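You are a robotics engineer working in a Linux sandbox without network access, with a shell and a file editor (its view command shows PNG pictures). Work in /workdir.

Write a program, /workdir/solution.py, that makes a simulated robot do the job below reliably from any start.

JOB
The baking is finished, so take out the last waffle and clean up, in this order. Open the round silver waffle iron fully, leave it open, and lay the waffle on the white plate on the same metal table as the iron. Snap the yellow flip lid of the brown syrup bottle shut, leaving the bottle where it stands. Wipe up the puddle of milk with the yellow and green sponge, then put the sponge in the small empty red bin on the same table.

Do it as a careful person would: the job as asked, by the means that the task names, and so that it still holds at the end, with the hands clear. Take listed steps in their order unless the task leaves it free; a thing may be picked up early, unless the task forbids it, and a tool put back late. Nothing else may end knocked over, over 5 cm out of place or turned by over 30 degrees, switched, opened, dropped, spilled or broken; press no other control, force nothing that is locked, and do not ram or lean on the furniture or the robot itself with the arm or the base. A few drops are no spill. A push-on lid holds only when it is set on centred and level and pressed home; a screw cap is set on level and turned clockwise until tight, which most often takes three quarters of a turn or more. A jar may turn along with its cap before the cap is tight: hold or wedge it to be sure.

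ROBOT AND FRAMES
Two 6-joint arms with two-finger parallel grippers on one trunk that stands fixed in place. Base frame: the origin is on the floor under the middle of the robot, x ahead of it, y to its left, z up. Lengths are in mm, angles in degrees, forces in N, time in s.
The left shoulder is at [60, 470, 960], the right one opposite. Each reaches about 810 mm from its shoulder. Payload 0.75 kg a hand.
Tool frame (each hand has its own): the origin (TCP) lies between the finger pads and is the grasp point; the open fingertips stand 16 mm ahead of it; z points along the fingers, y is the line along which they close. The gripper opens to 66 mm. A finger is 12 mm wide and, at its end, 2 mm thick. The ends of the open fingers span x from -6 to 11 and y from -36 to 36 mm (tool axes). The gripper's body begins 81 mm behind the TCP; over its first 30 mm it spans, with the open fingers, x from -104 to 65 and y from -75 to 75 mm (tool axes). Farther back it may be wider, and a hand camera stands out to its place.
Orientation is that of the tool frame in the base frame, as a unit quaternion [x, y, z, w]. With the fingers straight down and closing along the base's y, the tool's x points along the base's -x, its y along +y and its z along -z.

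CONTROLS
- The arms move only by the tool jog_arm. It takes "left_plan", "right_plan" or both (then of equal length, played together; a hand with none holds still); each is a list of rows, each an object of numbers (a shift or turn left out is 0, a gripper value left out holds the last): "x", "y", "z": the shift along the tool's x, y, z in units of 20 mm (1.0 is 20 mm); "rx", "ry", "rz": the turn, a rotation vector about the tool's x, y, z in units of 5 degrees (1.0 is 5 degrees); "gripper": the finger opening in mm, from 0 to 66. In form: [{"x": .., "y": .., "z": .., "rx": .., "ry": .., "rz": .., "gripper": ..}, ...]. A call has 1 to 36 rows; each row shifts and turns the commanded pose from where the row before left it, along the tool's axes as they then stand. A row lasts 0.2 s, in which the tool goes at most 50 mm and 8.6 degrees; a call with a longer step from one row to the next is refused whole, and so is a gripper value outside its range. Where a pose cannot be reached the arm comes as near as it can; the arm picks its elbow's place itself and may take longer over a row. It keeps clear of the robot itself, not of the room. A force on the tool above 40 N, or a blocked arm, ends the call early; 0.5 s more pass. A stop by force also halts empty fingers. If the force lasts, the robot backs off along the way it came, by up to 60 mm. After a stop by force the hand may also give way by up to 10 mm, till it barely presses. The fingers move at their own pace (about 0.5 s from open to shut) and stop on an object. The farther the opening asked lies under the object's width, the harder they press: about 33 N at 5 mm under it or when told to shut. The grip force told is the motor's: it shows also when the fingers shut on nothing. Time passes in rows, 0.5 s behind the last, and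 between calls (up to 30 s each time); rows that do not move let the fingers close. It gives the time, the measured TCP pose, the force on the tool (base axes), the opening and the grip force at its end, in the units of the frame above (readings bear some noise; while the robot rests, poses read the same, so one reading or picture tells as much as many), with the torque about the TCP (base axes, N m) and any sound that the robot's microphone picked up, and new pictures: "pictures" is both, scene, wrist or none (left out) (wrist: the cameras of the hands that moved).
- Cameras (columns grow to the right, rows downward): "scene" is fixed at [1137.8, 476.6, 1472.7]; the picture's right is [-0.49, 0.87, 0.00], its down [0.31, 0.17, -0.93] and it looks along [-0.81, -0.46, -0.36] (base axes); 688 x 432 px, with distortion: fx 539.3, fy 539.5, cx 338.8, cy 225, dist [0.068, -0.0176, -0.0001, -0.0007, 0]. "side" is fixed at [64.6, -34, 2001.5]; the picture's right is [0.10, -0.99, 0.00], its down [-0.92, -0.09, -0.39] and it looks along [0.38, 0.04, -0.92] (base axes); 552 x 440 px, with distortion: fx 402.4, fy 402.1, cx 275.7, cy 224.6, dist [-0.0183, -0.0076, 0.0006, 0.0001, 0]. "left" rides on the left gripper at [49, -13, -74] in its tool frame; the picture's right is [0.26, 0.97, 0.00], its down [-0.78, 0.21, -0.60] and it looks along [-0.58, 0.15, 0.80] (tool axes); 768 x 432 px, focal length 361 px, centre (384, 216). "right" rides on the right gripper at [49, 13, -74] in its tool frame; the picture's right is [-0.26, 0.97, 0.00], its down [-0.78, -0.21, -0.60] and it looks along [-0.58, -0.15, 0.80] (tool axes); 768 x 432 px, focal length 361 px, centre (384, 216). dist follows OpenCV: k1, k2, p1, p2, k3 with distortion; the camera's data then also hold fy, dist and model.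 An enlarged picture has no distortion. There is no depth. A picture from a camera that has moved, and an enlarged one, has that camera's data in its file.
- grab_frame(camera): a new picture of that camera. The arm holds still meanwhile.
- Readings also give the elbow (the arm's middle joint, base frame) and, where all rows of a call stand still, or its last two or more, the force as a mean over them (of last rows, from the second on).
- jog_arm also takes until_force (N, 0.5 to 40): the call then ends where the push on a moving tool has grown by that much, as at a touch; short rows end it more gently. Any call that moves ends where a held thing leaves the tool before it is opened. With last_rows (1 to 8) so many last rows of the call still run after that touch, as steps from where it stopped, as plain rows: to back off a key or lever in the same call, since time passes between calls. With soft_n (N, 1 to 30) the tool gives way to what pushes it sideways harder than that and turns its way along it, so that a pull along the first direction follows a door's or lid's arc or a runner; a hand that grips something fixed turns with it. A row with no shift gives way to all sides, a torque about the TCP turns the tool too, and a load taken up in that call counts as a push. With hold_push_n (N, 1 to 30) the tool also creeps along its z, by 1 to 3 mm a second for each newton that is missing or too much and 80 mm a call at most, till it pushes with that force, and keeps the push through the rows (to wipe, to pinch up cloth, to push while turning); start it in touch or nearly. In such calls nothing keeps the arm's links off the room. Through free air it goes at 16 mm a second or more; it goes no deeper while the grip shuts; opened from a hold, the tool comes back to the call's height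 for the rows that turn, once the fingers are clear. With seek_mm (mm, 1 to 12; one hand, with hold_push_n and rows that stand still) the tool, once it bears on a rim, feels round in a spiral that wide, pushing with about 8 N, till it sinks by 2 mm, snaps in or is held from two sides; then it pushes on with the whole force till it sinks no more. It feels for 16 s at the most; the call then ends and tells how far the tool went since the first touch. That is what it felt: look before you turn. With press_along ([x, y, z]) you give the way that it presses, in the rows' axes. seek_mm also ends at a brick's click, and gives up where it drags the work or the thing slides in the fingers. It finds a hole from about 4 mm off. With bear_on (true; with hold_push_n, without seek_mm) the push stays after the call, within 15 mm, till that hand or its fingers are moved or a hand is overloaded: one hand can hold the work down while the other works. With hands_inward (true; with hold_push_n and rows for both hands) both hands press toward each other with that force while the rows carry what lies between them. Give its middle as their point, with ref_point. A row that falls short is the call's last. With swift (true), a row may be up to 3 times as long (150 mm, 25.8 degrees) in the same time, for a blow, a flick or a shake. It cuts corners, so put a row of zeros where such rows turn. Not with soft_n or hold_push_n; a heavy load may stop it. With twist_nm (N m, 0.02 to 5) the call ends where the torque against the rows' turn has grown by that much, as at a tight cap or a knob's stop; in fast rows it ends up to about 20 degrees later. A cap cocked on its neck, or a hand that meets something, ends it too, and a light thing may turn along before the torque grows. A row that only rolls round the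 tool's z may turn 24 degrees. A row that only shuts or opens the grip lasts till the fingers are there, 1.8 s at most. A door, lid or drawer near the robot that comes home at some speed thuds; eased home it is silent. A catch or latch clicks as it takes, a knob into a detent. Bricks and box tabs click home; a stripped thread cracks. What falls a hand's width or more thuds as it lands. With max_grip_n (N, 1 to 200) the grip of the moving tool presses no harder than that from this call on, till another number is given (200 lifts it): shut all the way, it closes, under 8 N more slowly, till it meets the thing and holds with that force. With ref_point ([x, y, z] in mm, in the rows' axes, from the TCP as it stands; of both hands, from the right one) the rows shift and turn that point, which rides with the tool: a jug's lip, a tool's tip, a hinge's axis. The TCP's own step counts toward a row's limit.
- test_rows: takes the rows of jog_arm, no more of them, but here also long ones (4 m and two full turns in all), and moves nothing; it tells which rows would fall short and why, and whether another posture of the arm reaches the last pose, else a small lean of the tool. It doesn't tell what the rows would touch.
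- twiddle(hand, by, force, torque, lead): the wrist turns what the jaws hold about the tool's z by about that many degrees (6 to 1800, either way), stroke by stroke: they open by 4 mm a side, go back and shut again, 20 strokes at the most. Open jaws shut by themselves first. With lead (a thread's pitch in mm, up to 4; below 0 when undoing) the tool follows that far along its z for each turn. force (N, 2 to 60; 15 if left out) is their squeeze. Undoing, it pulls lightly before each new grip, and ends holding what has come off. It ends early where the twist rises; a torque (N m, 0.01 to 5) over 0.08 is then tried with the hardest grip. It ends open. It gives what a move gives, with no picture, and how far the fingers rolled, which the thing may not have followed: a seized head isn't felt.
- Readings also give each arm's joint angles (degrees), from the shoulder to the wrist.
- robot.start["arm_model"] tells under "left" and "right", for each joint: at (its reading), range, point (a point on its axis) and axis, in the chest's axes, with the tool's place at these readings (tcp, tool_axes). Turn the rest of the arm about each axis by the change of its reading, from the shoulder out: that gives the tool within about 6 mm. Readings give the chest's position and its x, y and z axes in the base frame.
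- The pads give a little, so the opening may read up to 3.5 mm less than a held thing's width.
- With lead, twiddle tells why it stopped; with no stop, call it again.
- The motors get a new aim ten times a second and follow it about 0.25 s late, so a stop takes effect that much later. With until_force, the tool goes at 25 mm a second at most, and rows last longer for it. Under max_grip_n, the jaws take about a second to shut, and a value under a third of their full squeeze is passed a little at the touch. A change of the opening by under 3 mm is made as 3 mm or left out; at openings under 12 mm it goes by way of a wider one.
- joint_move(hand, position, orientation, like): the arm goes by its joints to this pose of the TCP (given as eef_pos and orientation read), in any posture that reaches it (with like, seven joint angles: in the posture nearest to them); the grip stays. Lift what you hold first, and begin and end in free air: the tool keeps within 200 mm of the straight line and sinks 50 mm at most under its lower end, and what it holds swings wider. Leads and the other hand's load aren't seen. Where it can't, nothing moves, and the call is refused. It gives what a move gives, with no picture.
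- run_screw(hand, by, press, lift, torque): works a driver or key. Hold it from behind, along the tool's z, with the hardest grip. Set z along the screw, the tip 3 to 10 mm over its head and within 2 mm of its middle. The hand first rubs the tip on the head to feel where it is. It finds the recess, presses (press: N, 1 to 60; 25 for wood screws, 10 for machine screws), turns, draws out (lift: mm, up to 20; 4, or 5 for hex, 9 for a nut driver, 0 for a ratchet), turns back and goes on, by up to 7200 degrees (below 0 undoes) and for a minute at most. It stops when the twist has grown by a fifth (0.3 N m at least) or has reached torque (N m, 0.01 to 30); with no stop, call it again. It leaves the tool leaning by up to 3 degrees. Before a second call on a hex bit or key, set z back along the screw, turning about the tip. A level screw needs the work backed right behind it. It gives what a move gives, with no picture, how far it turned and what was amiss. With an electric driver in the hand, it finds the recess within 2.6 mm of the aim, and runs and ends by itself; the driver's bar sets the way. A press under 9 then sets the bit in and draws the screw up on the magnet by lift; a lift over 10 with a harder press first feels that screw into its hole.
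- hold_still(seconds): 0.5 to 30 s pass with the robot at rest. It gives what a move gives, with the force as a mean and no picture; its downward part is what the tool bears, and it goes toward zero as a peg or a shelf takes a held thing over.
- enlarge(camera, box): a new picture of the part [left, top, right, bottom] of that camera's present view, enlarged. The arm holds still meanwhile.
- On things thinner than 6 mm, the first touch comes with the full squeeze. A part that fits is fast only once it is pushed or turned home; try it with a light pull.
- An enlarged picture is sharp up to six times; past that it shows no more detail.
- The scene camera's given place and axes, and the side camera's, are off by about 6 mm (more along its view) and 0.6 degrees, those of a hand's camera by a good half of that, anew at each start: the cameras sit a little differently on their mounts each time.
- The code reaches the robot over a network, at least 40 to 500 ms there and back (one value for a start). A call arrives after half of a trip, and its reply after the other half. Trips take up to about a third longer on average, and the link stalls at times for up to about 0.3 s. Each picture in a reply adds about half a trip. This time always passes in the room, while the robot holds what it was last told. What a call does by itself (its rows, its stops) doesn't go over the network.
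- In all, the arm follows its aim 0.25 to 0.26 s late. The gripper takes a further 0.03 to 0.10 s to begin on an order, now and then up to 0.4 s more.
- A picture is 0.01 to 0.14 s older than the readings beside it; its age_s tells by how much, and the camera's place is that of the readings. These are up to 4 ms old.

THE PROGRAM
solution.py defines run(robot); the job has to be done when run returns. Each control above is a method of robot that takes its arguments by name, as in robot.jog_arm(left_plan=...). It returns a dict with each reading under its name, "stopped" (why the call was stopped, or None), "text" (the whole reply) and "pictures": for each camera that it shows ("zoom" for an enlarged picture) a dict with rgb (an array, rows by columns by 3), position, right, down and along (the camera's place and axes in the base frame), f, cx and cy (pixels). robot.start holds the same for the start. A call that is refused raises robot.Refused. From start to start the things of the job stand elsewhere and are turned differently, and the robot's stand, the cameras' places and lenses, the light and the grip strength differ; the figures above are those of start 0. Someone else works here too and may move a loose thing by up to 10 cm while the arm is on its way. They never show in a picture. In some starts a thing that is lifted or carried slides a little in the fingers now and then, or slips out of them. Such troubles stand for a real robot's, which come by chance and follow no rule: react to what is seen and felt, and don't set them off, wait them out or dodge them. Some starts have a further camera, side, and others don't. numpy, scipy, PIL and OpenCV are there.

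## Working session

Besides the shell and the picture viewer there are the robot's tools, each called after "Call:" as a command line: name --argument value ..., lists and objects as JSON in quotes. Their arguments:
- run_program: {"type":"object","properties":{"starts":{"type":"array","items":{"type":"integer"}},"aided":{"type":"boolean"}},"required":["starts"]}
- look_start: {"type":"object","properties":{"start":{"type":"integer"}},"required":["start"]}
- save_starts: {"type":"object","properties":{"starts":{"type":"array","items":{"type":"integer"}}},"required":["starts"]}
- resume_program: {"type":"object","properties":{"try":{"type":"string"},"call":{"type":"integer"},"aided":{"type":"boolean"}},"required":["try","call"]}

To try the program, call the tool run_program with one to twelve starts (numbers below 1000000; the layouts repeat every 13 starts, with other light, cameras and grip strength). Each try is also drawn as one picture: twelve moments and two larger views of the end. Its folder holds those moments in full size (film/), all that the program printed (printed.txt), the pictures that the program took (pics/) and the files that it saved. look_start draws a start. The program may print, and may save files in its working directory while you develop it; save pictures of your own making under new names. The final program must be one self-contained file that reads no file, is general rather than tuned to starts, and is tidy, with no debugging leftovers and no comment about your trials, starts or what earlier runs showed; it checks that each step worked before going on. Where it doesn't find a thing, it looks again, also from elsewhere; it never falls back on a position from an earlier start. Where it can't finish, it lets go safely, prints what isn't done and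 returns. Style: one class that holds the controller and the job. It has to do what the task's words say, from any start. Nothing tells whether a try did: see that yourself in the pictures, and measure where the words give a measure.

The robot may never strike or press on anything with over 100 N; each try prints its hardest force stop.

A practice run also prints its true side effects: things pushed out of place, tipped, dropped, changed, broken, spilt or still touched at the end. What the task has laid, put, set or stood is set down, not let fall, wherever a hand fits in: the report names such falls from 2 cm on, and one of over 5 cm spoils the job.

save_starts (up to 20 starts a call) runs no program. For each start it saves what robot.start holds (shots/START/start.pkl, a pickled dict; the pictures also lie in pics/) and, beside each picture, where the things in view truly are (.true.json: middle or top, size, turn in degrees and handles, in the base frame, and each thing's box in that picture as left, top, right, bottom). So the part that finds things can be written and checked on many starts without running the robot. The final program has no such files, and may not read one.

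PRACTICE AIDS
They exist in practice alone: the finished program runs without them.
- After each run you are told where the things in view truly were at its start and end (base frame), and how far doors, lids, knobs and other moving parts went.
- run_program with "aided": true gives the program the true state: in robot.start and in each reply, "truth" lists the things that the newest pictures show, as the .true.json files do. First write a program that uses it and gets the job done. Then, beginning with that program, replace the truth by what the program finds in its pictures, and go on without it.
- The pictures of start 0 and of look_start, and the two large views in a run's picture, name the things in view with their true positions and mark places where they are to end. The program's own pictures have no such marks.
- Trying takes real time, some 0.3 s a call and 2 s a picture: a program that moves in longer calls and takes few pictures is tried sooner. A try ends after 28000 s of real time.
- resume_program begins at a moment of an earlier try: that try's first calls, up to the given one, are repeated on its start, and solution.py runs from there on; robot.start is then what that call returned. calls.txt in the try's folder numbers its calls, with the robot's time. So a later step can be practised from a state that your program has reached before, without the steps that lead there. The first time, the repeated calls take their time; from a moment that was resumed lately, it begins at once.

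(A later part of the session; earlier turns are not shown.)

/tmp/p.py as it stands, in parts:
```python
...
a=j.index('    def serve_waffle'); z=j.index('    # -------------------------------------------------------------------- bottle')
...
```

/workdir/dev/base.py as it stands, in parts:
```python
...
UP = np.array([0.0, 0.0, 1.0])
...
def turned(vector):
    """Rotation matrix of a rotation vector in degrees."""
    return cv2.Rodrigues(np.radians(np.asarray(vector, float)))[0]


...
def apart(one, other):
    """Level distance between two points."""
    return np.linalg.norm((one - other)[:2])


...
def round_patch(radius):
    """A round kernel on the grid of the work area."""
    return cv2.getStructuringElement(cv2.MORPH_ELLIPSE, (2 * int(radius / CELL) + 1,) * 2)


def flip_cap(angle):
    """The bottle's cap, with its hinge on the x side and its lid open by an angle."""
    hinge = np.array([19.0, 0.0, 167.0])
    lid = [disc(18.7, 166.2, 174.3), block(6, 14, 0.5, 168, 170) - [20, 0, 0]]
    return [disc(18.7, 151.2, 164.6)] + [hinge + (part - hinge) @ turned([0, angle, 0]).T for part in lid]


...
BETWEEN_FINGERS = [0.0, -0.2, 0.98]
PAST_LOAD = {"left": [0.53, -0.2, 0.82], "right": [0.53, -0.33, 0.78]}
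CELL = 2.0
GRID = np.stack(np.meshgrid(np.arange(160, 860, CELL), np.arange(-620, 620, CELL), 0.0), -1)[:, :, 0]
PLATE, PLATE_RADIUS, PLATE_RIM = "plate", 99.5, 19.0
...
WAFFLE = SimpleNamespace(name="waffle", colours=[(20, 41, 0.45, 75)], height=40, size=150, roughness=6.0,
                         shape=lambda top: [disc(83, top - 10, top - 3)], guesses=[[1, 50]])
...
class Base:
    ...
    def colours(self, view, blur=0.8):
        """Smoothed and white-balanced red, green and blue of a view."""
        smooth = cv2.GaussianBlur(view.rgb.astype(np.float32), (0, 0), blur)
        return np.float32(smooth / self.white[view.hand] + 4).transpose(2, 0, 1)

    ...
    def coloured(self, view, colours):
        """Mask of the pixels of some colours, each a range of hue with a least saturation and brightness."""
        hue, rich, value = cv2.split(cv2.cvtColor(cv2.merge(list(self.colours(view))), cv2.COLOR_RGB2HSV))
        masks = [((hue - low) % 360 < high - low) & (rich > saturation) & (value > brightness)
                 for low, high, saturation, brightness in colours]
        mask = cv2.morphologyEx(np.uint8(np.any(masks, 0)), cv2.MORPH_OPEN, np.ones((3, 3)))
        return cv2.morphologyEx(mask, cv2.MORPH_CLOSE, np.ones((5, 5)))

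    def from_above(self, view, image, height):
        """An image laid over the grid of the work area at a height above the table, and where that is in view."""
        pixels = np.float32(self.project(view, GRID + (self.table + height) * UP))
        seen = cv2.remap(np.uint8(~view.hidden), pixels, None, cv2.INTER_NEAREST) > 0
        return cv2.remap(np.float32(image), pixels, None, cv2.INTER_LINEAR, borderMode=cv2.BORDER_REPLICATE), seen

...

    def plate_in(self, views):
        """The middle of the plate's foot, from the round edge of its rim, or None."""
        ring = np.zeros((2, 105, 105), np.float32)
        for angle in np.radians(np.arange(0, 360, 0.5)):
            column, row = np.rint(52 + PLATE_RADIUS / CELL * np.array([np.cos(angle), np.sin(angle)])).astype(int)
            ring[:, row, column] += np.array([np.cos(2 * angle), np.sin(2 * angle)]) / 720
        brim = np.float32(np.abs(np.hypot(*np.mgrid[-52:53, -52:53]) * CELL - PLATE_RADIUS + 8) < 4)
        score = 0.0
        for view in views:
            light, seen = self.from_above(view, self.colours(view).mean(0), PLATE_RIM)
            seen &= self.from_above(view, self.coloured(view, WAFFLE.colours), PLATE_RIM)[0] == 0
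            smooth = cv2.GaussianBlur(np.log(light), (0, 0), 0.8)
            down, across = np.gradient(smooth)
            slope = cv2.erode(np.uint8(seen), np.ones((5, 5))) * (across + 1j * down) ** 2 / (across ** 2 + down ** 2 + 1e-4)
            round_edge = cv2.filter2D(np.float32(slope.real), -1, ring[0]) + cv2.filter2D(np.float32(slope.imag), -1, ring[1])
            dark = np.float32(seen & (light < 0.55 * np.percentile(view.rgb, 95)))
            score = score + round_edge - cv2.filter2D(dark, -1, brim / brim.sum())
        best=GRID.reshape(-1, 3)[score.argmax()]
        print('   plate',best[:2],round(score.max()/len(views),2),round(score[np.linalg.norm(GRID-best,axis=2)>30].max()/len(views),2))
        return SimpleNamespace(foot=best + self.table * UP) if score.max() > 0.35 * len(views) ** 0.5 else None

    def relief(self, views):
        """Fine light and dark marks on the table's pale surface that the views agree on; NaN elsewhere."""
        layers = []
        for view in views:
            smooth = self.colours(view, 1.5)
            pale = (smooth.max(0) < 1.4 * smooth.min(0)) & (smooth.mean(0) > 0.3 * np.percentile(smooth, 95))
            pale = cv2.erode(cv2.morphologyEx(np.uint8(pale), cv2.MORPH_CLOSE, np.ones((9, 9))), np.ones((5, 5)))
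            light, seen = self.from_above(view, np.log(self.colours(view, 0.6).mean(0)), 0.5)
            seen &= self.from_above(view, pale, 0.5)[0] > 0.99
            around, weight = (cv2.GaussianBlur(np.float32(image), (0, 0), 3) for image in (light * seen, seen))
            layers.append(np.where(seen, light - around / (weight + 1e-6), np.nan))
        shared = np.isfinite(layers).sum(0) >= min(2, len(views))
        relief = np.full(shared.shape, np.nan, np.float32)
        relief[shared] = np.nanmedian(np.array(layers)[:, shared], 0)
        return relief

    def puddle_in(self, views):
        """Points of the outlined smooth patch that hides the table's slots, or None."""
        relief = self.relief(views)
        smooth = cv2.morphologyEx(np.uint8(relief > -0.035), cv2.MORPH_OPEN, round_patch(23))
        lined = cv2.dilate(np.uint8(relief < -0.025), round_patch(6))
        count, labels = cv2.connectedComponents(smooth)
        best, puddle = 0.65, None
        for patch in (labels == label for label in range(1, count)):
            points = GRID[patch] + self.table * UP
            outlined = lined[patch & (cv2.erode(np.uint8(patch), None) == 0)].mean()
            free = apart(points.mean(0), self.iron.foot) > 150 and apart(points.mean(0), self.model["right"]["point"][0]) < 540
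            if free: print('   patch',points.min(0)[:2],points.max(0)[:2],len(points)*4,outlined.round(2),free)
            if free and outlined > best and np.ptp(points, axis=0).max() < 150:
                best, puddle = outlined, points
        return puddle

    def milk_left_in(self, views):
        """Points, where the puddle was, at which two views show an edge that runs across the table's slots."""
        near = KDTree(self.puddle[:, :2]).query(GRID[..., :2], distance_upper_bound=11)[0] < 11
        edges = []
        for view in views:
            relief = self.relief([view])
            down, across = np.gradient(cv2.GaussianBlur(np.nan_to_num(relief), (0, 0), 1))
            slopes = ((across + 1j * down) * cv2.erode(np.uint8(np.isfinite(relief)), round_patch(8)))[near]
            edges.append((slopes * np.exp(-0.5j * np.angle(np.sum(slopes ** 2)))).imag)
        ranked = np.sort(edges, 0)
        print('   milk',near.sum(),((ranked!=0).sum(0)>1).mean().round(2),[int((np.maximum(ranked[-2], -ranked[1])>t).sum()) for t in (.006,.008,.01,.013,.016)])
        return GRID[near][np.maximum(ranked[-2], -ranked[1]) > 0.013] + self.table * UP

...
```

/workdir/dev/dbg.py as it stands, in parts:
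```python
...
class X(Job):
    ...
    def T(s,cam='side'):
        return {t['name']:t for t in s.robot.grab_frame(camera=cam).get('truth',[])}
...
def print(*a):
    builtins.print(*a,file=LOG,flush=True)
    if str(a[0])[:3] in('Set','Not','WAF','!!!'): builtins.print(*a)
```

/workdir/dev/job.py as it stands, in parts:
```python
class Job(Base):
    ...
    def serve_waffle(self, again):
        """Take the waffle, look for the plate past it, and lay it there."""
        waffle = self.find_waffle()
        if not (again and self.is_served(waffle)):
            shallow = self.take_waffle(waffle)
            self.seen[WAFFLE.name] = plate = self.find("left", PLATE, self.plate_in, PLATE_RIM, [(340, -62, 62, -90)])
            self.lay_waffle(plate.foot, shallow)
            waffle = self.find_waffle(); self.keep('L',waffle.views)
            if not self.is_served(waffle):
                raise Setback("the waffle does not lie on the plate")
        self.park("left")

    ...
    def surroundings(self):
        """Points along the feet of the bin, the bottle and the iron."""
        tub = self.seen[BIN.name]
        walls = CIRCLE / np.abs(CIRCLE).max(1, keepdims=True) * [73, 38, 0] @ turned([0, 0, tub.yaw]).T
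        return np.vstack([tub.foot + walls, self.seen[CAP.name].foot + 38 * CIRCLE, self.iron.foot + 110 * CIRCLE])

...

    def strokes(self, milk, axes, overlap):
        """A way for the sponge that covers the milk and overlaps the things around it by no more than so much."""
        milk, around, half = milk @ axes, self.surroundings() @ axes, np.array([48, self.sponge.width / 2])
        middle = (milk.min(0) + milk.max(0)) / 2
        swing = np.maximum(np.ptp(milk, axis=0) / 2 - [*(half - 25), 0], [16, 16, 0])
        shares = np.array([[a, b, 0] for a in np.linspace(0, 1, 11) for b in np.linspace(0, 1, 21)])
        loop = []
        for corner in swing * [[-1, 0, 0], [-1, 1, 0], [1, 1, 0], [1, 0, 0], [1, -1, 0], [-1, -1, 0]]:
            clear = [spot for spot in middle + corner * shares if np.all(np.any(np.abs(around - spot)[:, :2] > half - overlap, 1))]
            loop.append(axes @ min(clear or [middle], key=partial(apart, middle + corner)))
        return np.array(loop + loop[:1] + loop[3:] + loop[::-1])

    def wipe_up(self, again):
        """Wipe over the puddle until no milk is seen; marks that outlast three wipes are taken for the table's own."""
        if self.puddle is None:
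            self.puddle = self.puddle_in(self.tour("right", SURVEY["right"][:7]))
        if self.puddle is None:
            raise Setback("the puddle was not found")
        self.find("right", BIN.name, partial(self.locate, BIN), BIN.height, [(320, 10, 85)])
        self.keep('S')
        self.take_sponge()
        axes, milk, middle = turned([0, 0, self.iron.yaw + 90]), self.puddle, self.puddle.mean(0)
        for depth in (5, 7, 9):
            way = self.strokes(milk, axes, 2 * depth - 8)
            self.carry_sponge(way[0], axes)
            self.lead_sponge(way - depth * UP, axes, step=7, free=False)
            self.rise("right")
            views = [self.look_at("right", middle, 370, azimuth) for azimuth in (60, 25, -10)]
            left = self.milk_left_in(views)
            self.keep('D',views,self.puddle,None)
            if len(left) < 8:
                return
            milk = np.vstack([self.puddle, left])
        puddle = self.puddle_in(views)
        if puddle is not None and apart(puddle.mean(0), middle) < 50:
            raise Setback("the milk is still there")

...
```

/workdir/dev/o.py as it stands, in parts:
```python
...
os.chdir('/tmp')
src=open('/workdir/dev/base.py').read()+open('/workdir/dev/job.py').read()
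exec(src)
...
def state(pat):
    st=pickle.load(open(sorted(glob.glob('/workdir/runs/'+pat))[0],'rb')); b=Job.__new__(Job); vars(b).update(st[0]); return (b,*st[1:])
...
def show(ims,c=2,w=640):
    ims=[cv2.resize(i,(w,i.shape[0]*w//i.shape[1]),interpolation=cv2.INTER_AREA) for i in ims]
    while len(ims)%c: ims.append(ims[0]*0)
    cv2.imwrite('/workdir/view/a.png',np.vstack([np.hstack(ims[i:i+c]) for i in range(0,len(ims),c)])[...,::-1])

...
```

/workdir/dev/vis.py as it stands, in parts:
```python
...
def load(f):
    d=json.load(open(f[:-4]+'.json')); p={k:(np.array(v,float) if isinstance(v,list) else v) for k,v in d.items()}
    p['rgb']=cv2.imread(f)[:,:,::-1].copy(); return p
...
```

View /workdir/view/a.png

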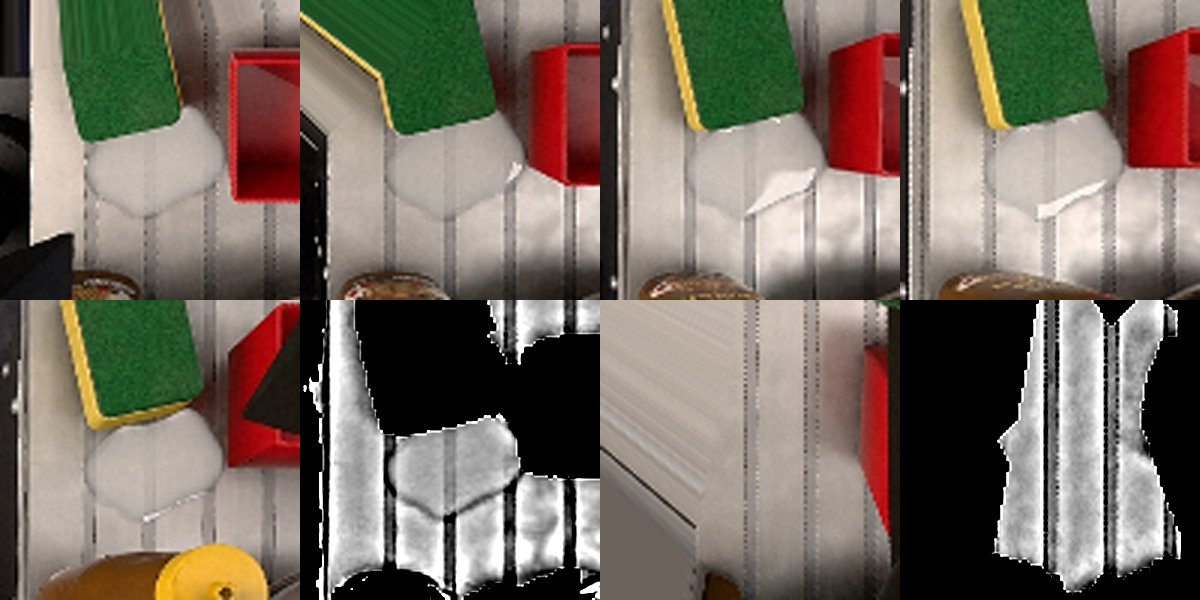

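```bash
cd /workdir; ls runs/*/stateA* | wc -l; cat > /tmp/a.py <<'E'
exec(open('/workdir/dev/o.py').read())
ims=[];done=set();R=[]
for f in sorted(glob.glob('/workdir/runs/*/stateA*'))[::-1]:
    n=f.split('start')[1].split('/')[0]
    if n in done: continue
    st=state(f[14:])
    if len(st)<2: continue
    s,V=st[:2]; V=(V['right'] if isinstance(V,dict) else V)[:5]
    try: r=s.relief(V)
    except Exception as e: print(n,e); continue
    done.add(n); R.append((n,r,s.iron.foot))
pickle.dump(R,open('/tmp/R.pkl','wb'))
for n,r,foot in R:
    y0=int((620+foot[1]-260)/2)
    crop=lambda a:cv2.resize(a[y0:y0+80,70:150],(200,200),interpolation=cv2.INTER_LINEAR)
    im=cv2.cvtColor(np.uint8(np.clip(crop(np.nan_to_num(r,nan=-1)*1200+160),0,255)),cv2.COLOR_GRAY2RGB)
    cv2.putText(im,n,(5,15),0,.5,(255,255,0)); ims.append(im)
show(ims,6,200)
E
python3 /tmp/a.py
```

```text
13
102 'types.SimpleNamespace' object has no attribute 'hidden'
101 'types.SimpleNamespace' object has no attribute 'hidden'
100 'types.SimpleNamespace' object has no attribute 'hidden'
```

View /workdir/view/a.png

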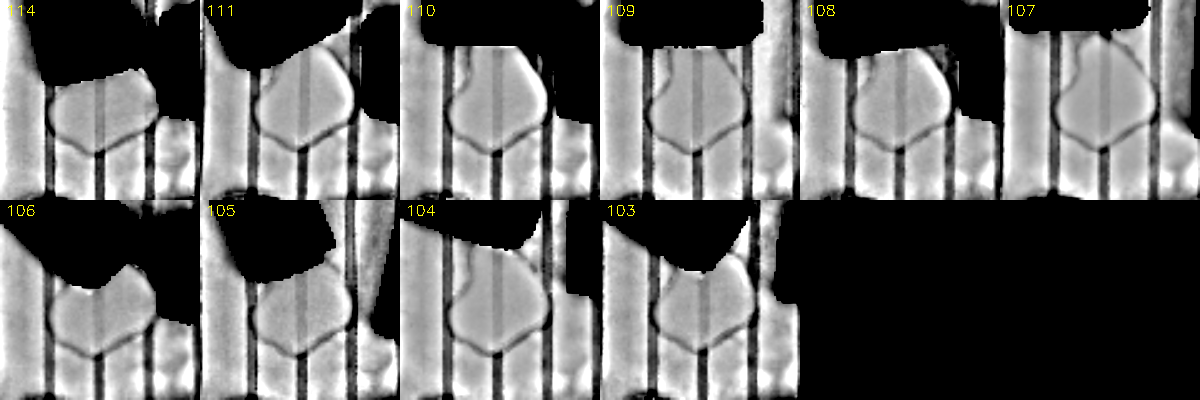

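```bash
cd /workdir; cat > /tmp/a.py <<'E'
exec(open('/workdir/dev/o.py').read())
for n,relief,foot in pickle.load(open('/tmp/R.pkl','rb')):
    out=[]
    for d in (0.03,0.04,0.05,0.06,0.075):
        smooth = cv2.morphologyEx(np.uint8(relief > -d), cv2.MORPH_OPEN, round_patch(23))
        lined = cv2.dilate(np.uint8(relief < -0.025), round_patch(6))
        count, labels = cv2.connectedComponents(smooth); other=0; t='-'
        for patch in (labels == label for label in range(1, count)):
            points = GRID[patch]
            outlined = lined[patch & (cv2.erode(np.uint8(patch), None) == 0)].mean()
            free = apart(points.mean(0), foot) > 150 and apart(points.mean(0), np.array([60,-470,0])) < 540
            if apart(points.mean(0),foot+[-108,-180,0])<40: t='%d,%d:%.2f'%(*np.ptp(points,axis=0)[:2],outlined)
            elif free and np.ptp(points, axis=0).max() < 150: other=max(other,outlined)
        out.append('%s|%.2f'%(t,other))
    print(n,*out,sep='  ')
fs=sorted(glob.glob('/workdir/runs/045_start114/view*.pkl'))[-3:]
show([pickle.load(open(f,'rb')).rgb for f in fs],3,420)
E
python3 /tmp/a.py
```

```text
114  -|0.00  56,52:0.86|0.00  82,62:0.95|0.00  82,66:0.95|0.00  82,66:0.95|0.00
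111  72,74:0.88|0.00  74,76:0.91|0.00  76,76:0.91|0.00  76,76:0.91|0.00  76,80:0.91|0.77
110  74,72:0.92|0.00  76,76:0.96|0.00  76,82:0.98|0.00  76,82:0.98|0.00  76,86:0.98|0.00
109  70,72:0.94|0.00  70,76:0.97|0.00  72,78:0.97|0.00  72,82:0.98|0.99  74,86:0.95|0.86
108  74,70:0.94|0.00  74,72:0.97|0.00  74,80:0.96|0.90  74,80:0.96|0.94  76,82:0.95|0.94
107  76,78:0.93|0.00  76,84:0.98|0.00  78,90:0.94|0.93  82,92:0.97|0.99  108,106:0.92|0.00
106  80,60:0.89|0.00  80,60:0.91|0.00  80,62:0.91|0.00  82,62:0.92|0.00  82,64:0.91|0.66
105  72,60:0.87|0.00  74,62:0.88|0.00  76,66:0.91|0.00  76,68:0.92|0.00  76,70:0.92|0.00
104  74,70:0.94|0.00  76,80:0.96|0.00  76,80:0.96|0.89  76,82:0.98|0.89  76,86:0.98|0.91
103  -|0.00  76,60:0.88|0.00  76,64:0.88|0.00  76,66:0.88|0.00  78,66:0.90|0.00
```

View /workdir/view/a.png

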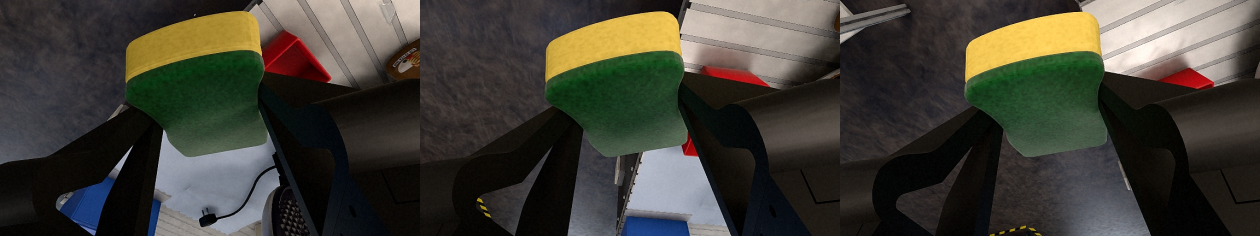

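```bash
cd /workdir; cat > /tmp/a.py <<'E'
exec(open('/workdir/dev/o.py').read())
for n,relief,foot in pickle.load(open('/tmp/R.pkl','rb')):
    for d in (0.055,):
        smooth = cv2.morphologyEx(np.uint8(relief > -d), cv2.MORPH_OPEN, round_patch(23))
        lined = cv2.dilate(np.uint8(relief < -0.025), round_patch(6))
        count, labels = cv2.connectedComponents(smooth)
        for patch in (labels == label for label in range(1, count)):
            points = GRID[patch]
            outlined = lined[patch & (cv2.erode(np.uint8(patch), None) == 0)].mean()
            free = apart(points.mean(0), foot) > 150 and apart(points.mean(0), np.array([60,-470,0])) < 640
            ring=(cv2.dilate(np.uint8(patch),round_patch(30))>cv2.dilate(np.uint8(patch),round_patch(10)))&np.isfinite(relief)
            core=cv2.erode(np.uint8(patch),round_patch(10))>0
            if free and np.ptp(points, axis=0).max() < 150: print(n,points.mean(0)[:2],np.ptp(points,axis=0)[:2],'%.2f ring %.2f core %.3f'%(outlined,(relief[ring]<-.07).mean(),relief[core].std()))
E
python3 /tmp/a.py
```

```text
114 [ 382.4 -320.3] [82. 64.] 0.95 ring 0.13 core 0.012
111 [ 383.8 -278.8] [76. 76.] 0.91 ring 0.16 core 0.012
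110 [ 376.9 -279.9] [76. 82.] 0.98 ring 0.13 core 0.011
109 [ 351. -462.] [46. 44.] 0.86 ring 0.00 core 0.016
109 [ 375.5 -281.1] [72. 82.] 0.98 ring 0.08 core 0.012
109 [356.  27.] [56. 56.] 0.68 ring 0.10 core 0.008
108 [ 349.8 -457.2] [48. 46.] 0.90 ring 0.01 core 0.021
108 [ 379.6 -273.7] [74. 80.] 0.96 ring 0.13 core 0.011
107 [ 441.7 -606.8] [50. 32.] 0.95 ring 0.00 core 0.022
107 [ 357.4 -495. ] [130. 142.] 0.85 ring 0.00 core 0.020
107 [ 383.4 -287.2] [78. 90.] 0.95 ring 0.08 core 0.012
106 [ 381.  -273.4] [82. 62.] 0.92 ring 0.12 core 0.009
105 [ 381.5 -275.3] [76. 66.] 0.91 ring 0.12 core 0.013
104 [ 349. -462.] [46. 44.] 0.89 ring 0.01 core 0.016
104 [ 375.4 -284.7] [76. 82.] 0.98 ring 0.12 core 0.012
103 [ 382.  -277.1] [76. 66.] 0.88 ring 0.15 core 0.013
```

```bash
cd /workdir; cat > /tmp/p.py <<'E'
j=open('/workdir/dev/job.py').read(); b=open('/workdir/dev/base.py').read()
def sub(s,old,new):
    assert s.count(old)==1,(s.count(old),old); return s.replace(old,new)
a=b.index('    def plate_in'); z=b.index('    def relief')
b=b[:a]+'''    def plate_in(self, views):
        """The middle of the plate's foot, from the round edge of its rim, or None."""
        ring = np.zeros((3, 105, 105), np.float32)
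        for angle in np.radians(np.arange(0, 360, 0.5)):
            column, row = np.rint(52 + PLATE_RADIUS / CELL * np.array([np.cos(angle), np.sin(angle)])).astype(int)
            ring[:, row, column] += np.array([np.cos(2 * angle), np.sin(2 * angle), 1]) / 720
        brim = np.float32(np.abs(np.hypot(*np.mgrid[-52:53, -52:53]) * CELL - PLATE_RADIUS + 8) < 4)
        score, in_view = 0.0, 0.0
        for view in views:
            light, seen = self.from_above(view, self.colours(view).mean(0), PLATE_RIM)
            seen &= self.from_above(view, self.coloured(view, WAFFLE.colours), PLATE_RIM)[0] == 0
            seen = cv2.erode(np.float32(seen), np.ones((5, 5)))
            down, across = np.gradient(cv2.GaussianBlur(np.log(light), (0, 0), 0.8))
            slope = seen * (across + 1j * down) ** 2 / (across ** 2 + down ** 2 + 1e-4)
            round_edge = cv2.filter2D(np.float32(slope.real), -1, ring[0]) + cv2.filter2D(np.float32(slope.imag), -1, ring[1])
            dark = seen * (light < 0.55 * np.percentile(view.rgb, 95))
            score = score + round_edge - cv2.filter2D(dark, -1, brim / brim.sum())
            in_view = in_view + cv2.filter2D(seen, -1, ring[2])
        best = score.argmax()
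        print('   plate',GRID.reshape(-1, 3)[best,:2],len(views),round(score.max(),2),'seen',in_view.flat[best].round(2),'next',round(score[np.linalg.norm(GRID-GRID.reshape(-1, 3)[best],axis=2)>30].max(),2))
        if score.flat[best] < max(0.28, 0.45 * in_view.flat[best]):
            return None
        return SimpleNamespace(foot=GRID.reshape(-1, 3)[best] + self.table * UP)

'''+b[z:]
a=b.index('    def puddle_in'); z=b.index('    def milk_left_in')
b=b[:a]+'''    def puddle_in(self, views):
        """Points of the outlined smooth patch that hides the table's slots, and of hidden places next to it, or None."""
        relief = self.relief(views)
        lined = grown(relief < -0.025, 6)
        for depth in (0.055, 0.04, 0.07):
            count, labels = cv2.connectedComponents(cv2.morphologyEx(np.uint8(relief > -depth), cv2.MORPH_OPEN, round_patch(23)))
            best, puddle = 0.75, None
            for patch in (labels == label for label in range(1, count)):
                middle, size = GRID[patch].mean(0), np.ptp(GRID[patch], axis=0).max()
                outlined = lined[patch & grown(~patch, CELL)].mean()
                around = relief[grown(patch, 30) & ~grown(patch, 10)]
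                among_slots = np.sum(around < -0.07) > 0.035 * np.isfinite(around).sum()
                free = apart(middle, self.iron.foot) > 150 and apart(middle, self.model["right"]["point"][0]) < 540
                if free and among_slots and size < 150 and outlined > best:
                    best, puddle = outlined, patch | (grown(patch, 24) & np.isnan(relief))
                    print('   patch',depth,GRID[puddle].min(0)[:2],GRID[puddle].max(0)[:2],outlined.round(2))
            if puddle is not None:
                return GRID[puddle] + self.table * UP
        return None

'''+b[z:]
b=sub(b,'''def flip_cap''','''def grown(mask, radius):
    """A mask on the grid of the work area, widened by a radius."""
    return cv2.dilate(np.uint8(mask), round_patch(radius)) > 0


def flip_cap''')
b=sub(b,'[0.53, -0.2, 0.82]','[0.5, -0.22, 0.84]')
j=sub(j,'[(340, -62, 62, -90)]','[(400, -62, 62, -90)]')
j=sub(j,'middle, 370, azimuth','middle, 470, azimuth')
open('/workdir/dev/job.py','w').write(j); open('/workdir/dev/base.py','w').write(b)
E
python3 /tmp/p.py; cat > /tmp/a.py <<'E'
exec(open('/workdir/dev/o.py').read())
import time
S=[]
for f in sorted(glob.glob('/workdir/runs/039*/stateA*')+glob.glob('/workdir/runs/045*/stateA*')):
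    s,V=state(f[14:])[:2]; V=(V['right'] if isinstance(V,dict) else V)[:5]
    t=time.time(); s.puddle=s.puddle_in(V); print(f[14:26],round(time.time()-t,1),s.seen['bin'] and (s.seen['bin'].foot,round(s.seen['bin'].yaw)))
    S.append((f[23:26],s.puddle,s.seen,s.iron,s.table))
pickle.dump(S,open('/tmp/S.pkl','wb'))
E
python3 /tmp/a.py
```

```text
   patch 0.055 [ 346. -332.] [ 446. -242.] 0.88
039_start103 0.6 (array([ 520. , -316.7,  850. ]), 7)
   patch 0.055 [ 332. -350.] [ 440. -244.] 0.97
039_start104 0.6 (array([ 510.2, -327.6,  850.9]), 183)
   patch 0.055 [ 334. -332.] [ 444. -242.] 0.93
039_start105 0.6 (array([ 495.4, -322.1,  852.1]), 104)
   patch 0.055 [ 340. -328.] [ 446. -242.] 0.9
039_start106 0.6 (array([ 501.6, -313. ,  853.1]), 0)
   patch 0.055 [ 334. -354.] [ 424. -240.] 0.96
039_start107 0.6 (array([ 498.7, -323.4,  851. ]), 93)
   patch 0.055 [ 332. -338.] [ 442. -234.] 0.96
039_start108 0.6 (array([ 504.6, -301. ,  850.3]), 1)
   patch 0.055 [ 328. -346.] [ 418. -240.] 0.98
045_start109 0.6 (array([ 506.6, -320.9,  852.7]), 93)
   patch 0.055 [ 338. -346.] [ 440. -240.] 0.98
045_start110 0.6 (array([ 501.2, -306.2,  854.8]), 1)
   patch 0.055 [ 334. -342.] [ 446. -242.] 0.91
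045_start111 0.7 (array([ 507.8, -304.8,  850.9]), 181)
   patch 0.055 [ 332. -376.] [ 448. -288.] 0.95
045_start114 0.8 (array([ 504. , -358.3,  850.3]), 0)
```

```bash
cd /workdir; cat > /tmp/p.py <<'E'
j=open('/workdir/dev/job.py').read()
def sub(s,old,new):
    assert s.count(old)==1,(s.count(old),old); return s.replace(old,new)
a=j.index('    def strokes'); z=j.index('    def wipe_up')
j=j[:a]+'''    def strokes(self, milk, axes, overlap):
        """A way over the milk on which the sponge and the fingers overlap the things around by no more than so much."""
        milk, around, half = milk @ axes, self.surroundings() @ axes, self.sponge.width / 2
        middle = (milk.min(0) + milk.max(0)) / 2
        spots = middle + np.mgrid[-70:71:2, -70:71:2, 0:1].reshape(3, -1).T
        gaps = (around - spots[:, None])[..., :2]
        at_sponge = np.all(np.abs(gaps) + overlap < [46, half], -1)
        at_fingers = np.all(np.abs(gaps + [30, 0]) + overlap < [18, half + 17], -1)
        clear = spots[~np.any(at_sponge | at_fingers, 1)]
        swing = np.maximum(np.ptp(milk, axis=0) / 2 - [30, half - 18, 0], [16, 26, 0])
        loop = [[-1, 0, 0], [-1, 1, 0], [1, 1, 0], [1, 0, 0], [1, -1, 0], [-1, -1, 0]]
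        corners = middle + swing * np.array(loop + loop[:1] + loop[3:] + loop[-2::-1])
        way = np.vstack([np.linspace(a, b, int(apart(a, b) / 19) + 1, endpoint=False) for a, b in zip(corners, corners[1:])])
        return clear[KDTree(clear).query(way)[1]] if len(clear) else way

'''+j[z:]
j=sub(j,'self.iron.yaw + 90]), self.puddle','self.iron.yaw + 74]), self.puddle')
open('/workdir/dev/job.py','w').write(j)
E
python3 /tmp/p.py; cat > /tmp/a.py <<'E'
exec(open('/workdir/dev/o.py').read())
R={n:(r,f) for n,r,f in pickle.load(open('/tmp/R.pkl','rb'))}
r,f=R['107']; _,L=cv2.connectedComponents(cv2.morphologyEx(np.uint8(r>-.05),cv2.MORPH_OPEN,round_patch(10))); true=GRID[grown(L==L[(620-280)//2,(382-160)//2],4)]-f*[1,1,0]
ims=[]
for n,p,seen,iron,table in pickle.load(open('/tmp/S.pkl','rb')):
    s=Job.__new__(Job); s.seen,s.iron,s.table=seen,iron,table; s.sponge=SimpleNamespace(width=62.5)
    ax=turned([0,0,74]); way=s.strokes(p,ax,2); T=true+iron.foot
    D=np.vstack([np.linspace(a,b,int(apart(a,b))+1,endpoint=False) for a,b in zip(way,way[1:])])
    cov=np.all(np.abs((T[:,None]-D)@ax)[...,:2]<[42,27],-1).sum(1)
    print(n,len(way),len(D),'uncovered %.3f  <40: %.3f'%((cov==0).mean(),(cov<40).mean()),way.min(0)[:2],way.max(0)[:2])
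    im=np.full((250,250,3),255,np.uint8); px=lambda q:(int(q[0]-270),int(q[1]-iron.foot[1]+310))
    for q,c in zip(T,cov): cv2.circle(im,px(q),1,(255,0,0) if c<40 else (180,180,255),-1)
    for q in s.surroundings(): cv2.circle(im,px(q),1,(0,0,0),-1)
    cv2.polylines(im,[np.array([px(q) for q in way])],False,(0,128,0)); ims.append(im)
show(ims,5,250)
E
python3 /tmp/a.py
```

```text
103 36 393 uncovered 1.000  <40: 1.000 [-188.8 -475.8] [-156.8 -417.8]
104 42 517 uncovered 1.000  <40: 1.000 [-212.2 -473.8] [-160.2 -413.8]
105 36 438 uncovered 1.000  <40: 1.000 [-191.9 -480.8] [-153.9 -416.8]
106 36 356 uncovered 1.000  <40: 1.000 [-190.5 -459. ] [-152.5 -413. ]
107 34 569 uncovered 1.000  <40: 1.000 [-209.5 -482.6] [-157.5 -418.6]
108 42 455 uncovered 1.000  <40: 1.000 [-199.8 -464.2] [-151.8 -414.2]
109 34 533 uncovered 1.000  <40: 1.000 [-200.8 -478. ] [-156.8 -414. ]
110 42 457 uncovered 1.000  <40: 1.000 [-204.7 -463. ] [-156.7 -411. ]
111 36 435 uncovered 1.000  <40: 1.000 [-203.5 -468.7] [-157.5 -418.7]
114 36 399 uncovered 1.000  <40: 1.000 [-244.3 -477. ] [-198.3 -427. ]
```

View /workdir/view/a.png

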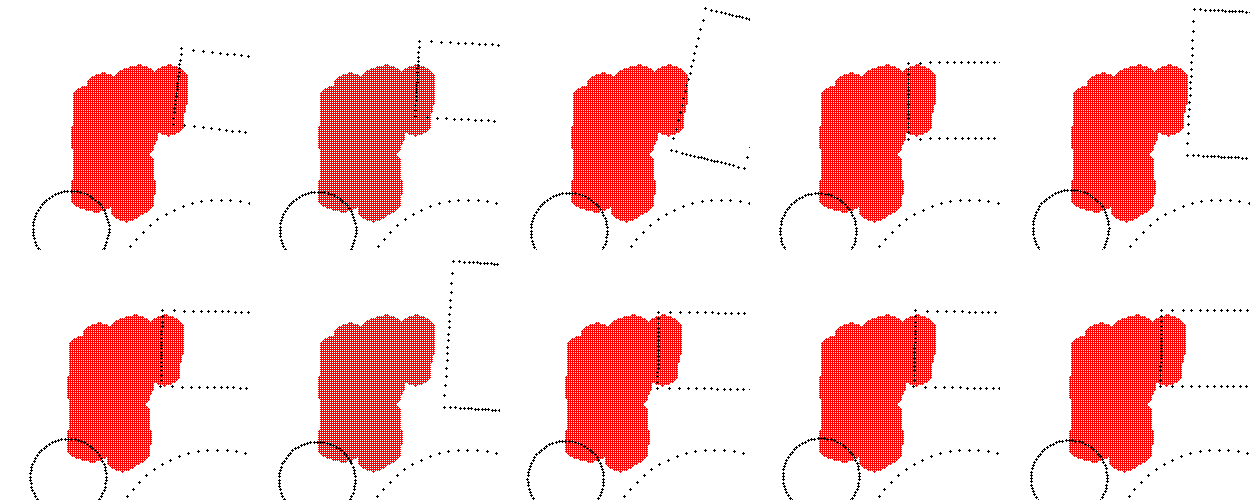

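```bash
cd /workdir; sed -i 's/return clear\[KDTree(clear).query(way)\[1\]\] if len(clear) else way/return (clear[KDTree(clear).query(way)[1]] if len(clear) else way) @ axes.T/' dev/job.py; sed -i 's/np.uint8(r>-.05),cv2.MORPH_OPEN,round_patch(10)/np.uint8(r>-.05),cv2.MORPH_OPEN,round_patch(23)/; s/\],4)\]-f/],5)]-f/' /tmp/a.py; python3 /tmp/a.py
```

```text
103 36 388 uncovered 0.000  <40: 0.000 [ 349.6 -312.6] [ 408.1 -269.8]
104 42 505 uncovered 0.000  <40: 0.000 [ 340.4 -334.6] [ 398.1 -270. ]
105 36 433 uncovered 0.000  <40: 0.000 [ 349.4 -317. ] [ 409.3 -266.1]
106 36 354 uncovered 0.065  <40: 0.098 [ 346.1 -309.7] [ 388.7 -266.8]
107 34 560 uncovered 0.000  <40: 0.000 [ 344.6 -334.4] [ 419.4 -268.7]
108 42 446 uncovered 0.002  <40: 0.011 [ 345.3 -320. ] [ 391.4 -262. ]
109 34 517 uncovered 0.000  <40: 0.000 [ 342.6 -324.8] [ 416.3 -266.8]
110 42 454 uncovered 0.003  <40: 0.016 [ 339.7 -324.4] [ 388.6 -266.4]
111 36 428 uncovered 0.000  <40: 0.005 [ 349.2 -324.9] [ 394.8 -266.9]
114 36 396 uncovered 0.019  <40: 0.034 [ 347.  -366.3] [ 391.2 -314.1]
```

View /workdir/view/a.png

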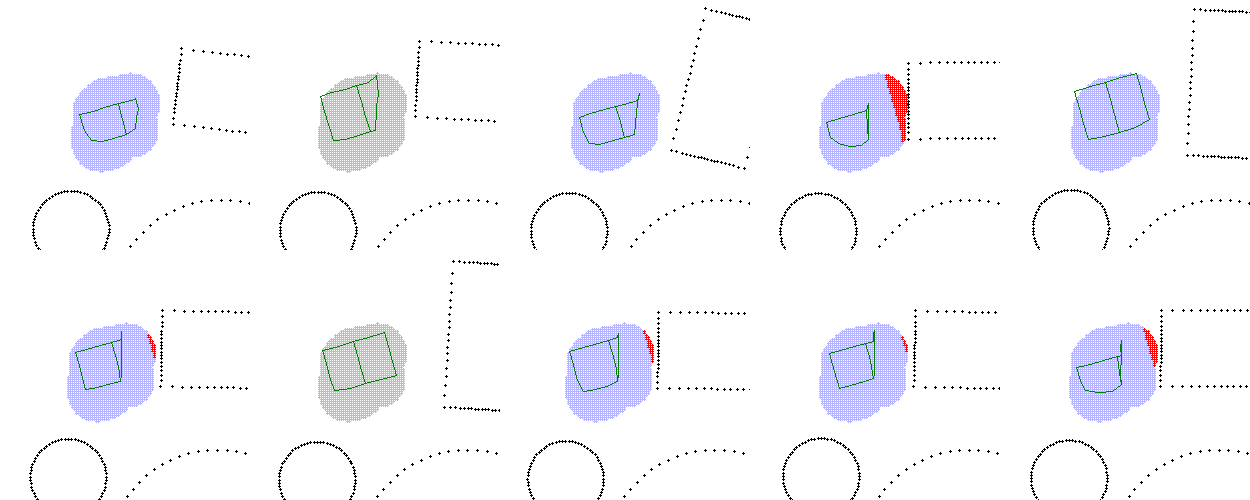

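```bash
cd /workdir; cat > /tmp/p.py <<'E'
j=open('/workdir/dev/job.py').read()
def sub(s,old,new):
    assert s.count(old)==1,(s.count(old),old); return s.replace(old,new)
j=sub(j,'''        swing = np.maximum(np.ptp(milk, axis=0) / 2 - [30, half - 18, 0], [16, 26, 0])
        loop = [[-1, 0, 0], [-1, 1, 0], [1, 1, 0], [1, 0, 0], [1, -1, 0], [-1, -1, 0]]
        corners = middle + swing * np.array(loop + loop[:1] + loop[3:] + loop[-2::-1])
''','''        x, y, _ = np.maximum(np.ptp(milk, axis=0) / 2 - [30, half - 18, 0], [16, 26, 0])
        loop = [[-x, 0, 0], [-x, y, 0], [x, y, 0], [x, 0, 0], [x, -y, 0], [-x - 35, -y - 8, 0]]
        corners = middle + (loop + loop[:1] + loop[3:] + loop[-2::-1])
''')
j=sub(j,'2 * depth - 8','3 * depth - 11')
open('/workdir/dev/job.py','w').write(j)
E
python3 /tmp/p.py; python3 /tmp/a.py; dev/mk
```

```text
103 43 563 uncovered 0.000  <40: 0.000 [ 349.6 -356.9] [ 408.1 -269.8]
104 49 661 uncovered 0.000  <40: 0.000 [ 340.4 -374.4] [ 398.1 -270. ]
105 43 582 uncovered 0.000  <40: 0.000 [ 349.4 -354.6] [ 417.2 -266.1]
106 43 507 uncovered 0.008  <40: 0.026 [ 346.1 -347. ] [ 389.2 -266.8]
107 41 695 uncovered 0.000  <40: 0.000 [ 344.6 -371.2] [ 419.4 -268.7]
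108 46 598 uncovered 0.000  <40: 0.000 [ 345.3 -359.9] [ 392.2 -262. ]
109 41 659 uncovered 0.000  <40: 0.000 [ 342.6 -361.6] [ 416.3 -266.8]
110 49 594 uncovered 0.000  <40: 0.000 [ 339.7 -359.8] [ 388.9 -266.4]
111 43 588 uncovered 0.000  <40: 0.000 [ 349.2 -364.7] [ 395.5 -266.9]
114 43 521 uncovered 0.000  <40: 0.005 [ 347.  -397.3] [ 391.2 -314.1]
```

Call:
run_program --starts '[111,114,106,112,113]'

```text
start 111: the program ran to its end; ended at 468 s after 248 calls; force stops 0; side effects: none; picture: runs/046_start111/film.png
truly, at the start (base frame, mm): waffle iron lid middle [480.0, -100.0, 925.0], turned to -0.0 degrees (shut 0.0, open 100.0); side plate middle [395.0, 70.0, 860.0], turned -90.0 degrees; maple flavour bottle flip lid middle [340.0, -164.0, 1037.0], turned to 70.0 degrees (shut 0.0, open 150.0); sponge middle [354.0, -355.0, 866.0]; red bin top [505.0, -310.0, 854.0], turned -90.0 degrees; maple flavour bottle middle [340.0, -180.0, 933.0], turned 0.0 degrees; small bin middle [505.0, -310.0, 878.0], turned -90.0 degrees
truly, at the end (base frame, mm): waffle iron lid middle [647.0, -100.0, 1027.0], turned to 100.0 degrees (shut 0.0, open 100.0); waffle middle [392.0, 70.0, 866.0]; side plate middle [394.0, 68.0, 860.0], turned -89.0 degrees; maple flavour bottle flip lid middle [340.0, -180.0, 1021.0], turned to -0.0 degrees (shut 0.0, open 150.0); sponge middle [517.0, -303.0, 871.0]; red bin top [512.0, -306.0, 854.0], turned -92.0 degrees; maple flavour bottle middle [340.0, -180.0, 933.0], turned 0.0 degrees; small bin middle [512.0, -306.0, 878.0], turned -92.0 degrees
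truly, parts that move: waffle iron lid turns from 0 (shut) to 100 (open) degrees: -0 at the start, -0 to 100 on the way, 100 at the end; maple flavour bottle flip lid turns from 0 (shut) to 150 (open) degrees: 70 at the start, -0 to 70 on the way, -0 at the end; browning dial turns from 0 (shut) to 240 (open) degrees: 0 at the start, 0 to 0 on the way, 0 at the end

start 114: the program ran to its end; ended at 507 s after 274 calls; force stops 0; side effects: none; picture: runs/046_start114/film.png
truly, at the start (base frame, mm): waffle iron lid middle [480.0, -150.0, 925.0], turned to -0.0 degrees (shut 0.0, open 100.0); side plate middle [374.0, 98.0, 860.0], turned 3.0 degrees; maple flavour bottle flip lid middle [340.0, -214.0, 1037.0], turned to 70.0 degrees (shut 0.0, open 150.0); sponge middle [360.0, -397.0, 866.0]; red bin top [505.0, -360.0, 854.0], turned -90.0 degrees; maple flavour bottle middle [340.0, -230.0, 933.0], turned 0.0 degrees; small bin middle [505.0, -360.0, 878.0], turned -90.0 degrees; browning dial middle [490.0, -150.0, 954.0], turned to 0.0 degrees (shut 0.0, open 240.0); skewer fork middle [632.0, 624.0, 871.0], turned -91.0 degrees
truly, at the end (base frame, mm): waffle iron lid middle [647.0, -150.0, 1027.0], turned to 100.0 degrees (shut 0.0, open 100.0); waffle middle [377.0, 87.0, 866.0]; side plate middle [379.0, 84.0, 860.0], turned 4.0 degrees; maple flavour bottle flip lid middle [340.0, -230.0, 1021.0], turned to -0.0 degrees (shut 0.0, open 150.0); sponge middle [500.0, -364.0, 871.0]; red bin top [509.0, -361.0, 854.0], turned -89.0 degrees; maple flavour bottle middle [340.0, -230.0, 933.0], turned 0.0 degrees; small bin middle [509.0, -361.0, 878.0], turned -89.0 degrees; waffle iron middle [485.0, -150.0,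 876.0], turned -90.0 degrees
truly, parts that move: waffle iron lid turns from 0 (shut) to 100 (open) degrees: -0 at the start, -0 to 100 on the way, 100 at the end; maple flavour bottle flip lid turns from 0 (shut) to 150 (open) degrees: 70 at the start, -0 to 70 on the way, -0 at the end; browning dial turns from 0 (shut) to 240 (open) degrees: 0 at the start, 0 to 0 on the way, 0 at the end
Setback in laying the waffle on the plate: the waffle is not in the fingers

start 106: the program ran to its end; ended at 712 s after 426 calls; force stops 0; side effects: none; picture: runs/046_start106/film.png
truly, at the start (base frame, mm): waffle iron lid middle [480.0, -100.0, 925.0], turned to -0.0 degrees (shut 0.0, open 100.0); side plate middle [392.0, 193.0, 860.0], turned 168.0 degrees; maple flavour bottle flip lid middle [340.0, -164.0, 1037.0], turned to 70.0 degrees (shut 0.0, open 150.0); sponge middle [355.0, -348.0, 866.0]; red bin top [505.0, -310.0, 854.0], turned -90.0 degrees; maple flavour bottle middle [340.0, -180.0, 933.0], turned 0.0 degrees; small bin middle [505.0, -310.0, 878.0], turned -90.0 degrees
truly, at the end (base frame, mm): waffle iron lid middle [648.0, -99.0, 1027.0], turned to 100.0 degrees (shut 0.0, open 100.0); waffle middle [393.0, 190.0, 866.0]; side plate middle [396.0, 187.0, 860.0], turned 168.0 degrees; maple flavour bottle flip lid middle [340.0, -180.0, 1021.0], turned to -0.0 degrees (shut 0.0, open 150.0); sponge middle [340.0, -281.0, 866.0]; red bin top [512.0, -310.0, 854.0], turned -92.0 degrees; maple flavour bottle middle [340.0, -180.0, 933.0], turned 0.0 degrees; small bin middle [512.0, -310.0, 878.0], turned -92.0 degrees
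truly, parts that move: waffle iron lid turns from 0 (shut) to 100 (open) degrees: -0 at the start, -0 to 100 on the way, 100 at the end; maple flavour bottle flip lid turns from 0 (shut) to 150 (open) degrees: 70 at the start, -0 to 70 on the way, -0 at the end; browning dial turns from 0 (shut) to 240 (open) degrees: 0 at the start, 0 to 0 on the way, 0 at the end
Setback in putting the sponge in the bin: the bin has moved
Setback in putting the sponge in the bin: the bin has moved
Setback in putting the sponge in the bin: the bin has moved
Setback in putting the sponge in the bin: the bin has moved
Setback in putting the sponge in the bin: the bin has moved
Not done: putting the sponge in the bin

start 112: the program ran to its end; ended at 517 s after 285 calls; force stops 0; side effects: none; picture: runs/046_start112/film.png
truly, at the start (base frame, mm): waffle iron lid middle [480.0, -100.0, 925.0], turned to -0.0 degrees (shut 0.0, open 100.0); side plate middle [385.0, 133.0, 860.0], turned -84.0 degrees; maple flavour bottle flip lid middle [340.0, -164.0, 1037.0], turned to 70.0 degrees (shut 0.0, open 150.0); sponge middle [370.0, -360.0, 866.0]; red bin top [505.0, -310.0, 854.0], turned -90.0 degrees; maple flavour bottle middle [340.0, -180.0, 933.0], turned 0.0 degrees; small bin middle [505.0, -310.0, 878.0], turned -90.0 degrees
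truly, at the end (base frame, mm): waffle iron lid middle [647.0, -100.0, 1027.0], turned to 100.0 degrees (shut 0.0, open 100.0); waffle middle [388.0, 133.0, 866.0]; side plate middle [387.0, 132.0, 860.0], turned -83.0 degrees; maple flavour bottle flip lid middle [340.0, -180.0, 1021.0], turned to -0.0 degrees (shut 0.0, open 150.0); sponge middle [528.0, -306.0, 871.0]; red bin top [531.0, -307.0, 854.0], turned -92.0 degrees; maple flavour bottle middle [340.0, -180.0, 933.0], turned 0.0 degrees; small bin middle [531.0, -307.0, 878.0], turned -92.0 degrees
truly, parts that move: waffle iron lid turns from 0 (shut) to 100 (open) degrees: -0 at the start, -0 to 100 on the way, 100 at the end; maple flavour bottle flip lid turns from 0 (shut) to 150 (open) degrees: 70 at the start, -0 to 70 on the way, -0 at the end; browning dial turns from 0 (shut) to 240 (open) degrees: 0 at the start, 0 to 0 on the way, 0 at the end

start 113: the program ran to its end; ended at 679 s after 447 calls; force stops 0; side effects: none; picture: runs/046_start113/film.png
truly, at the start (base frame, mm): waffle iron lid middle [480.0, -100.0, 925.0], turned to -0.0 degrees (shut 0.0, open 100.0); side plate middle [423.0, 150.0, 860.0], turned 163.0 degrees; maple flavour bottle flip lid middle [340.0, -164.0, 1037.0], turned to 70.0 degrees (shut 0.0, open 150.0); sponge middle [370.0, -360.0, 866.0]; red bin top [502.0, -316.0, 854.0], turned -177.0 degrees; maple flavour bottle middle [340.0, -180.0, 933.0], turned 0.0 degrees; small bin middle [502.0, -316.0, 878.0], turned -177.0 degrees
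truly, at the end (base frame, mm): waffle iron lid middle [647.0, -99.0, 1028.0], turned to 100.0 degrees (shut 0.0, open 100.0); waffle middle [422.0, 152.0, 866.0]; side plate middle [428.0, 143.0, 860.0], turned 163.0 degrees; maple flavour bottle flip lid middle [340.0, -180.0, 1021.0], turned to -0.0 degrees (shut 0.0, open 150.0); sponge middle [380.0, -302.0, 866.0]; red bin top [502.0, -316.0, 854.0], turned -177.0 degrees; maple flavour bottle middle [340.0, -180.0, 933.0], turned 0.0 degrees; small bin middle [502.0, -316.0, 878.0], turned -177.0 degrees
truly, parts that move: waffle iron lid turns from 0 (shut) to 100 (open) degrees: -0 at the start, -0 to 100 on the way, 100 at the end; maple flavour bottle flip lid turns from 0 (shut) to 150 (open) degrees: 70 at the start, -0 to 70 on the way, -0 at the end; browning dial turns from 0 (shut) to 240 (open) degrees: 0 at the start, 0 to 0 on the way, 0 at the end
Setback in putting the sponge in the bin: the bin has moved
Setback in putting the sponge in the bin: the bin has moved
Setback in putting the sponge in the bin: the bin has moved
Setback in putting the sponge in the bin: the bin has moved
Setback in putting the sponge in the bin: the bin has moved
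Not done: putting the sponge in the bin
```

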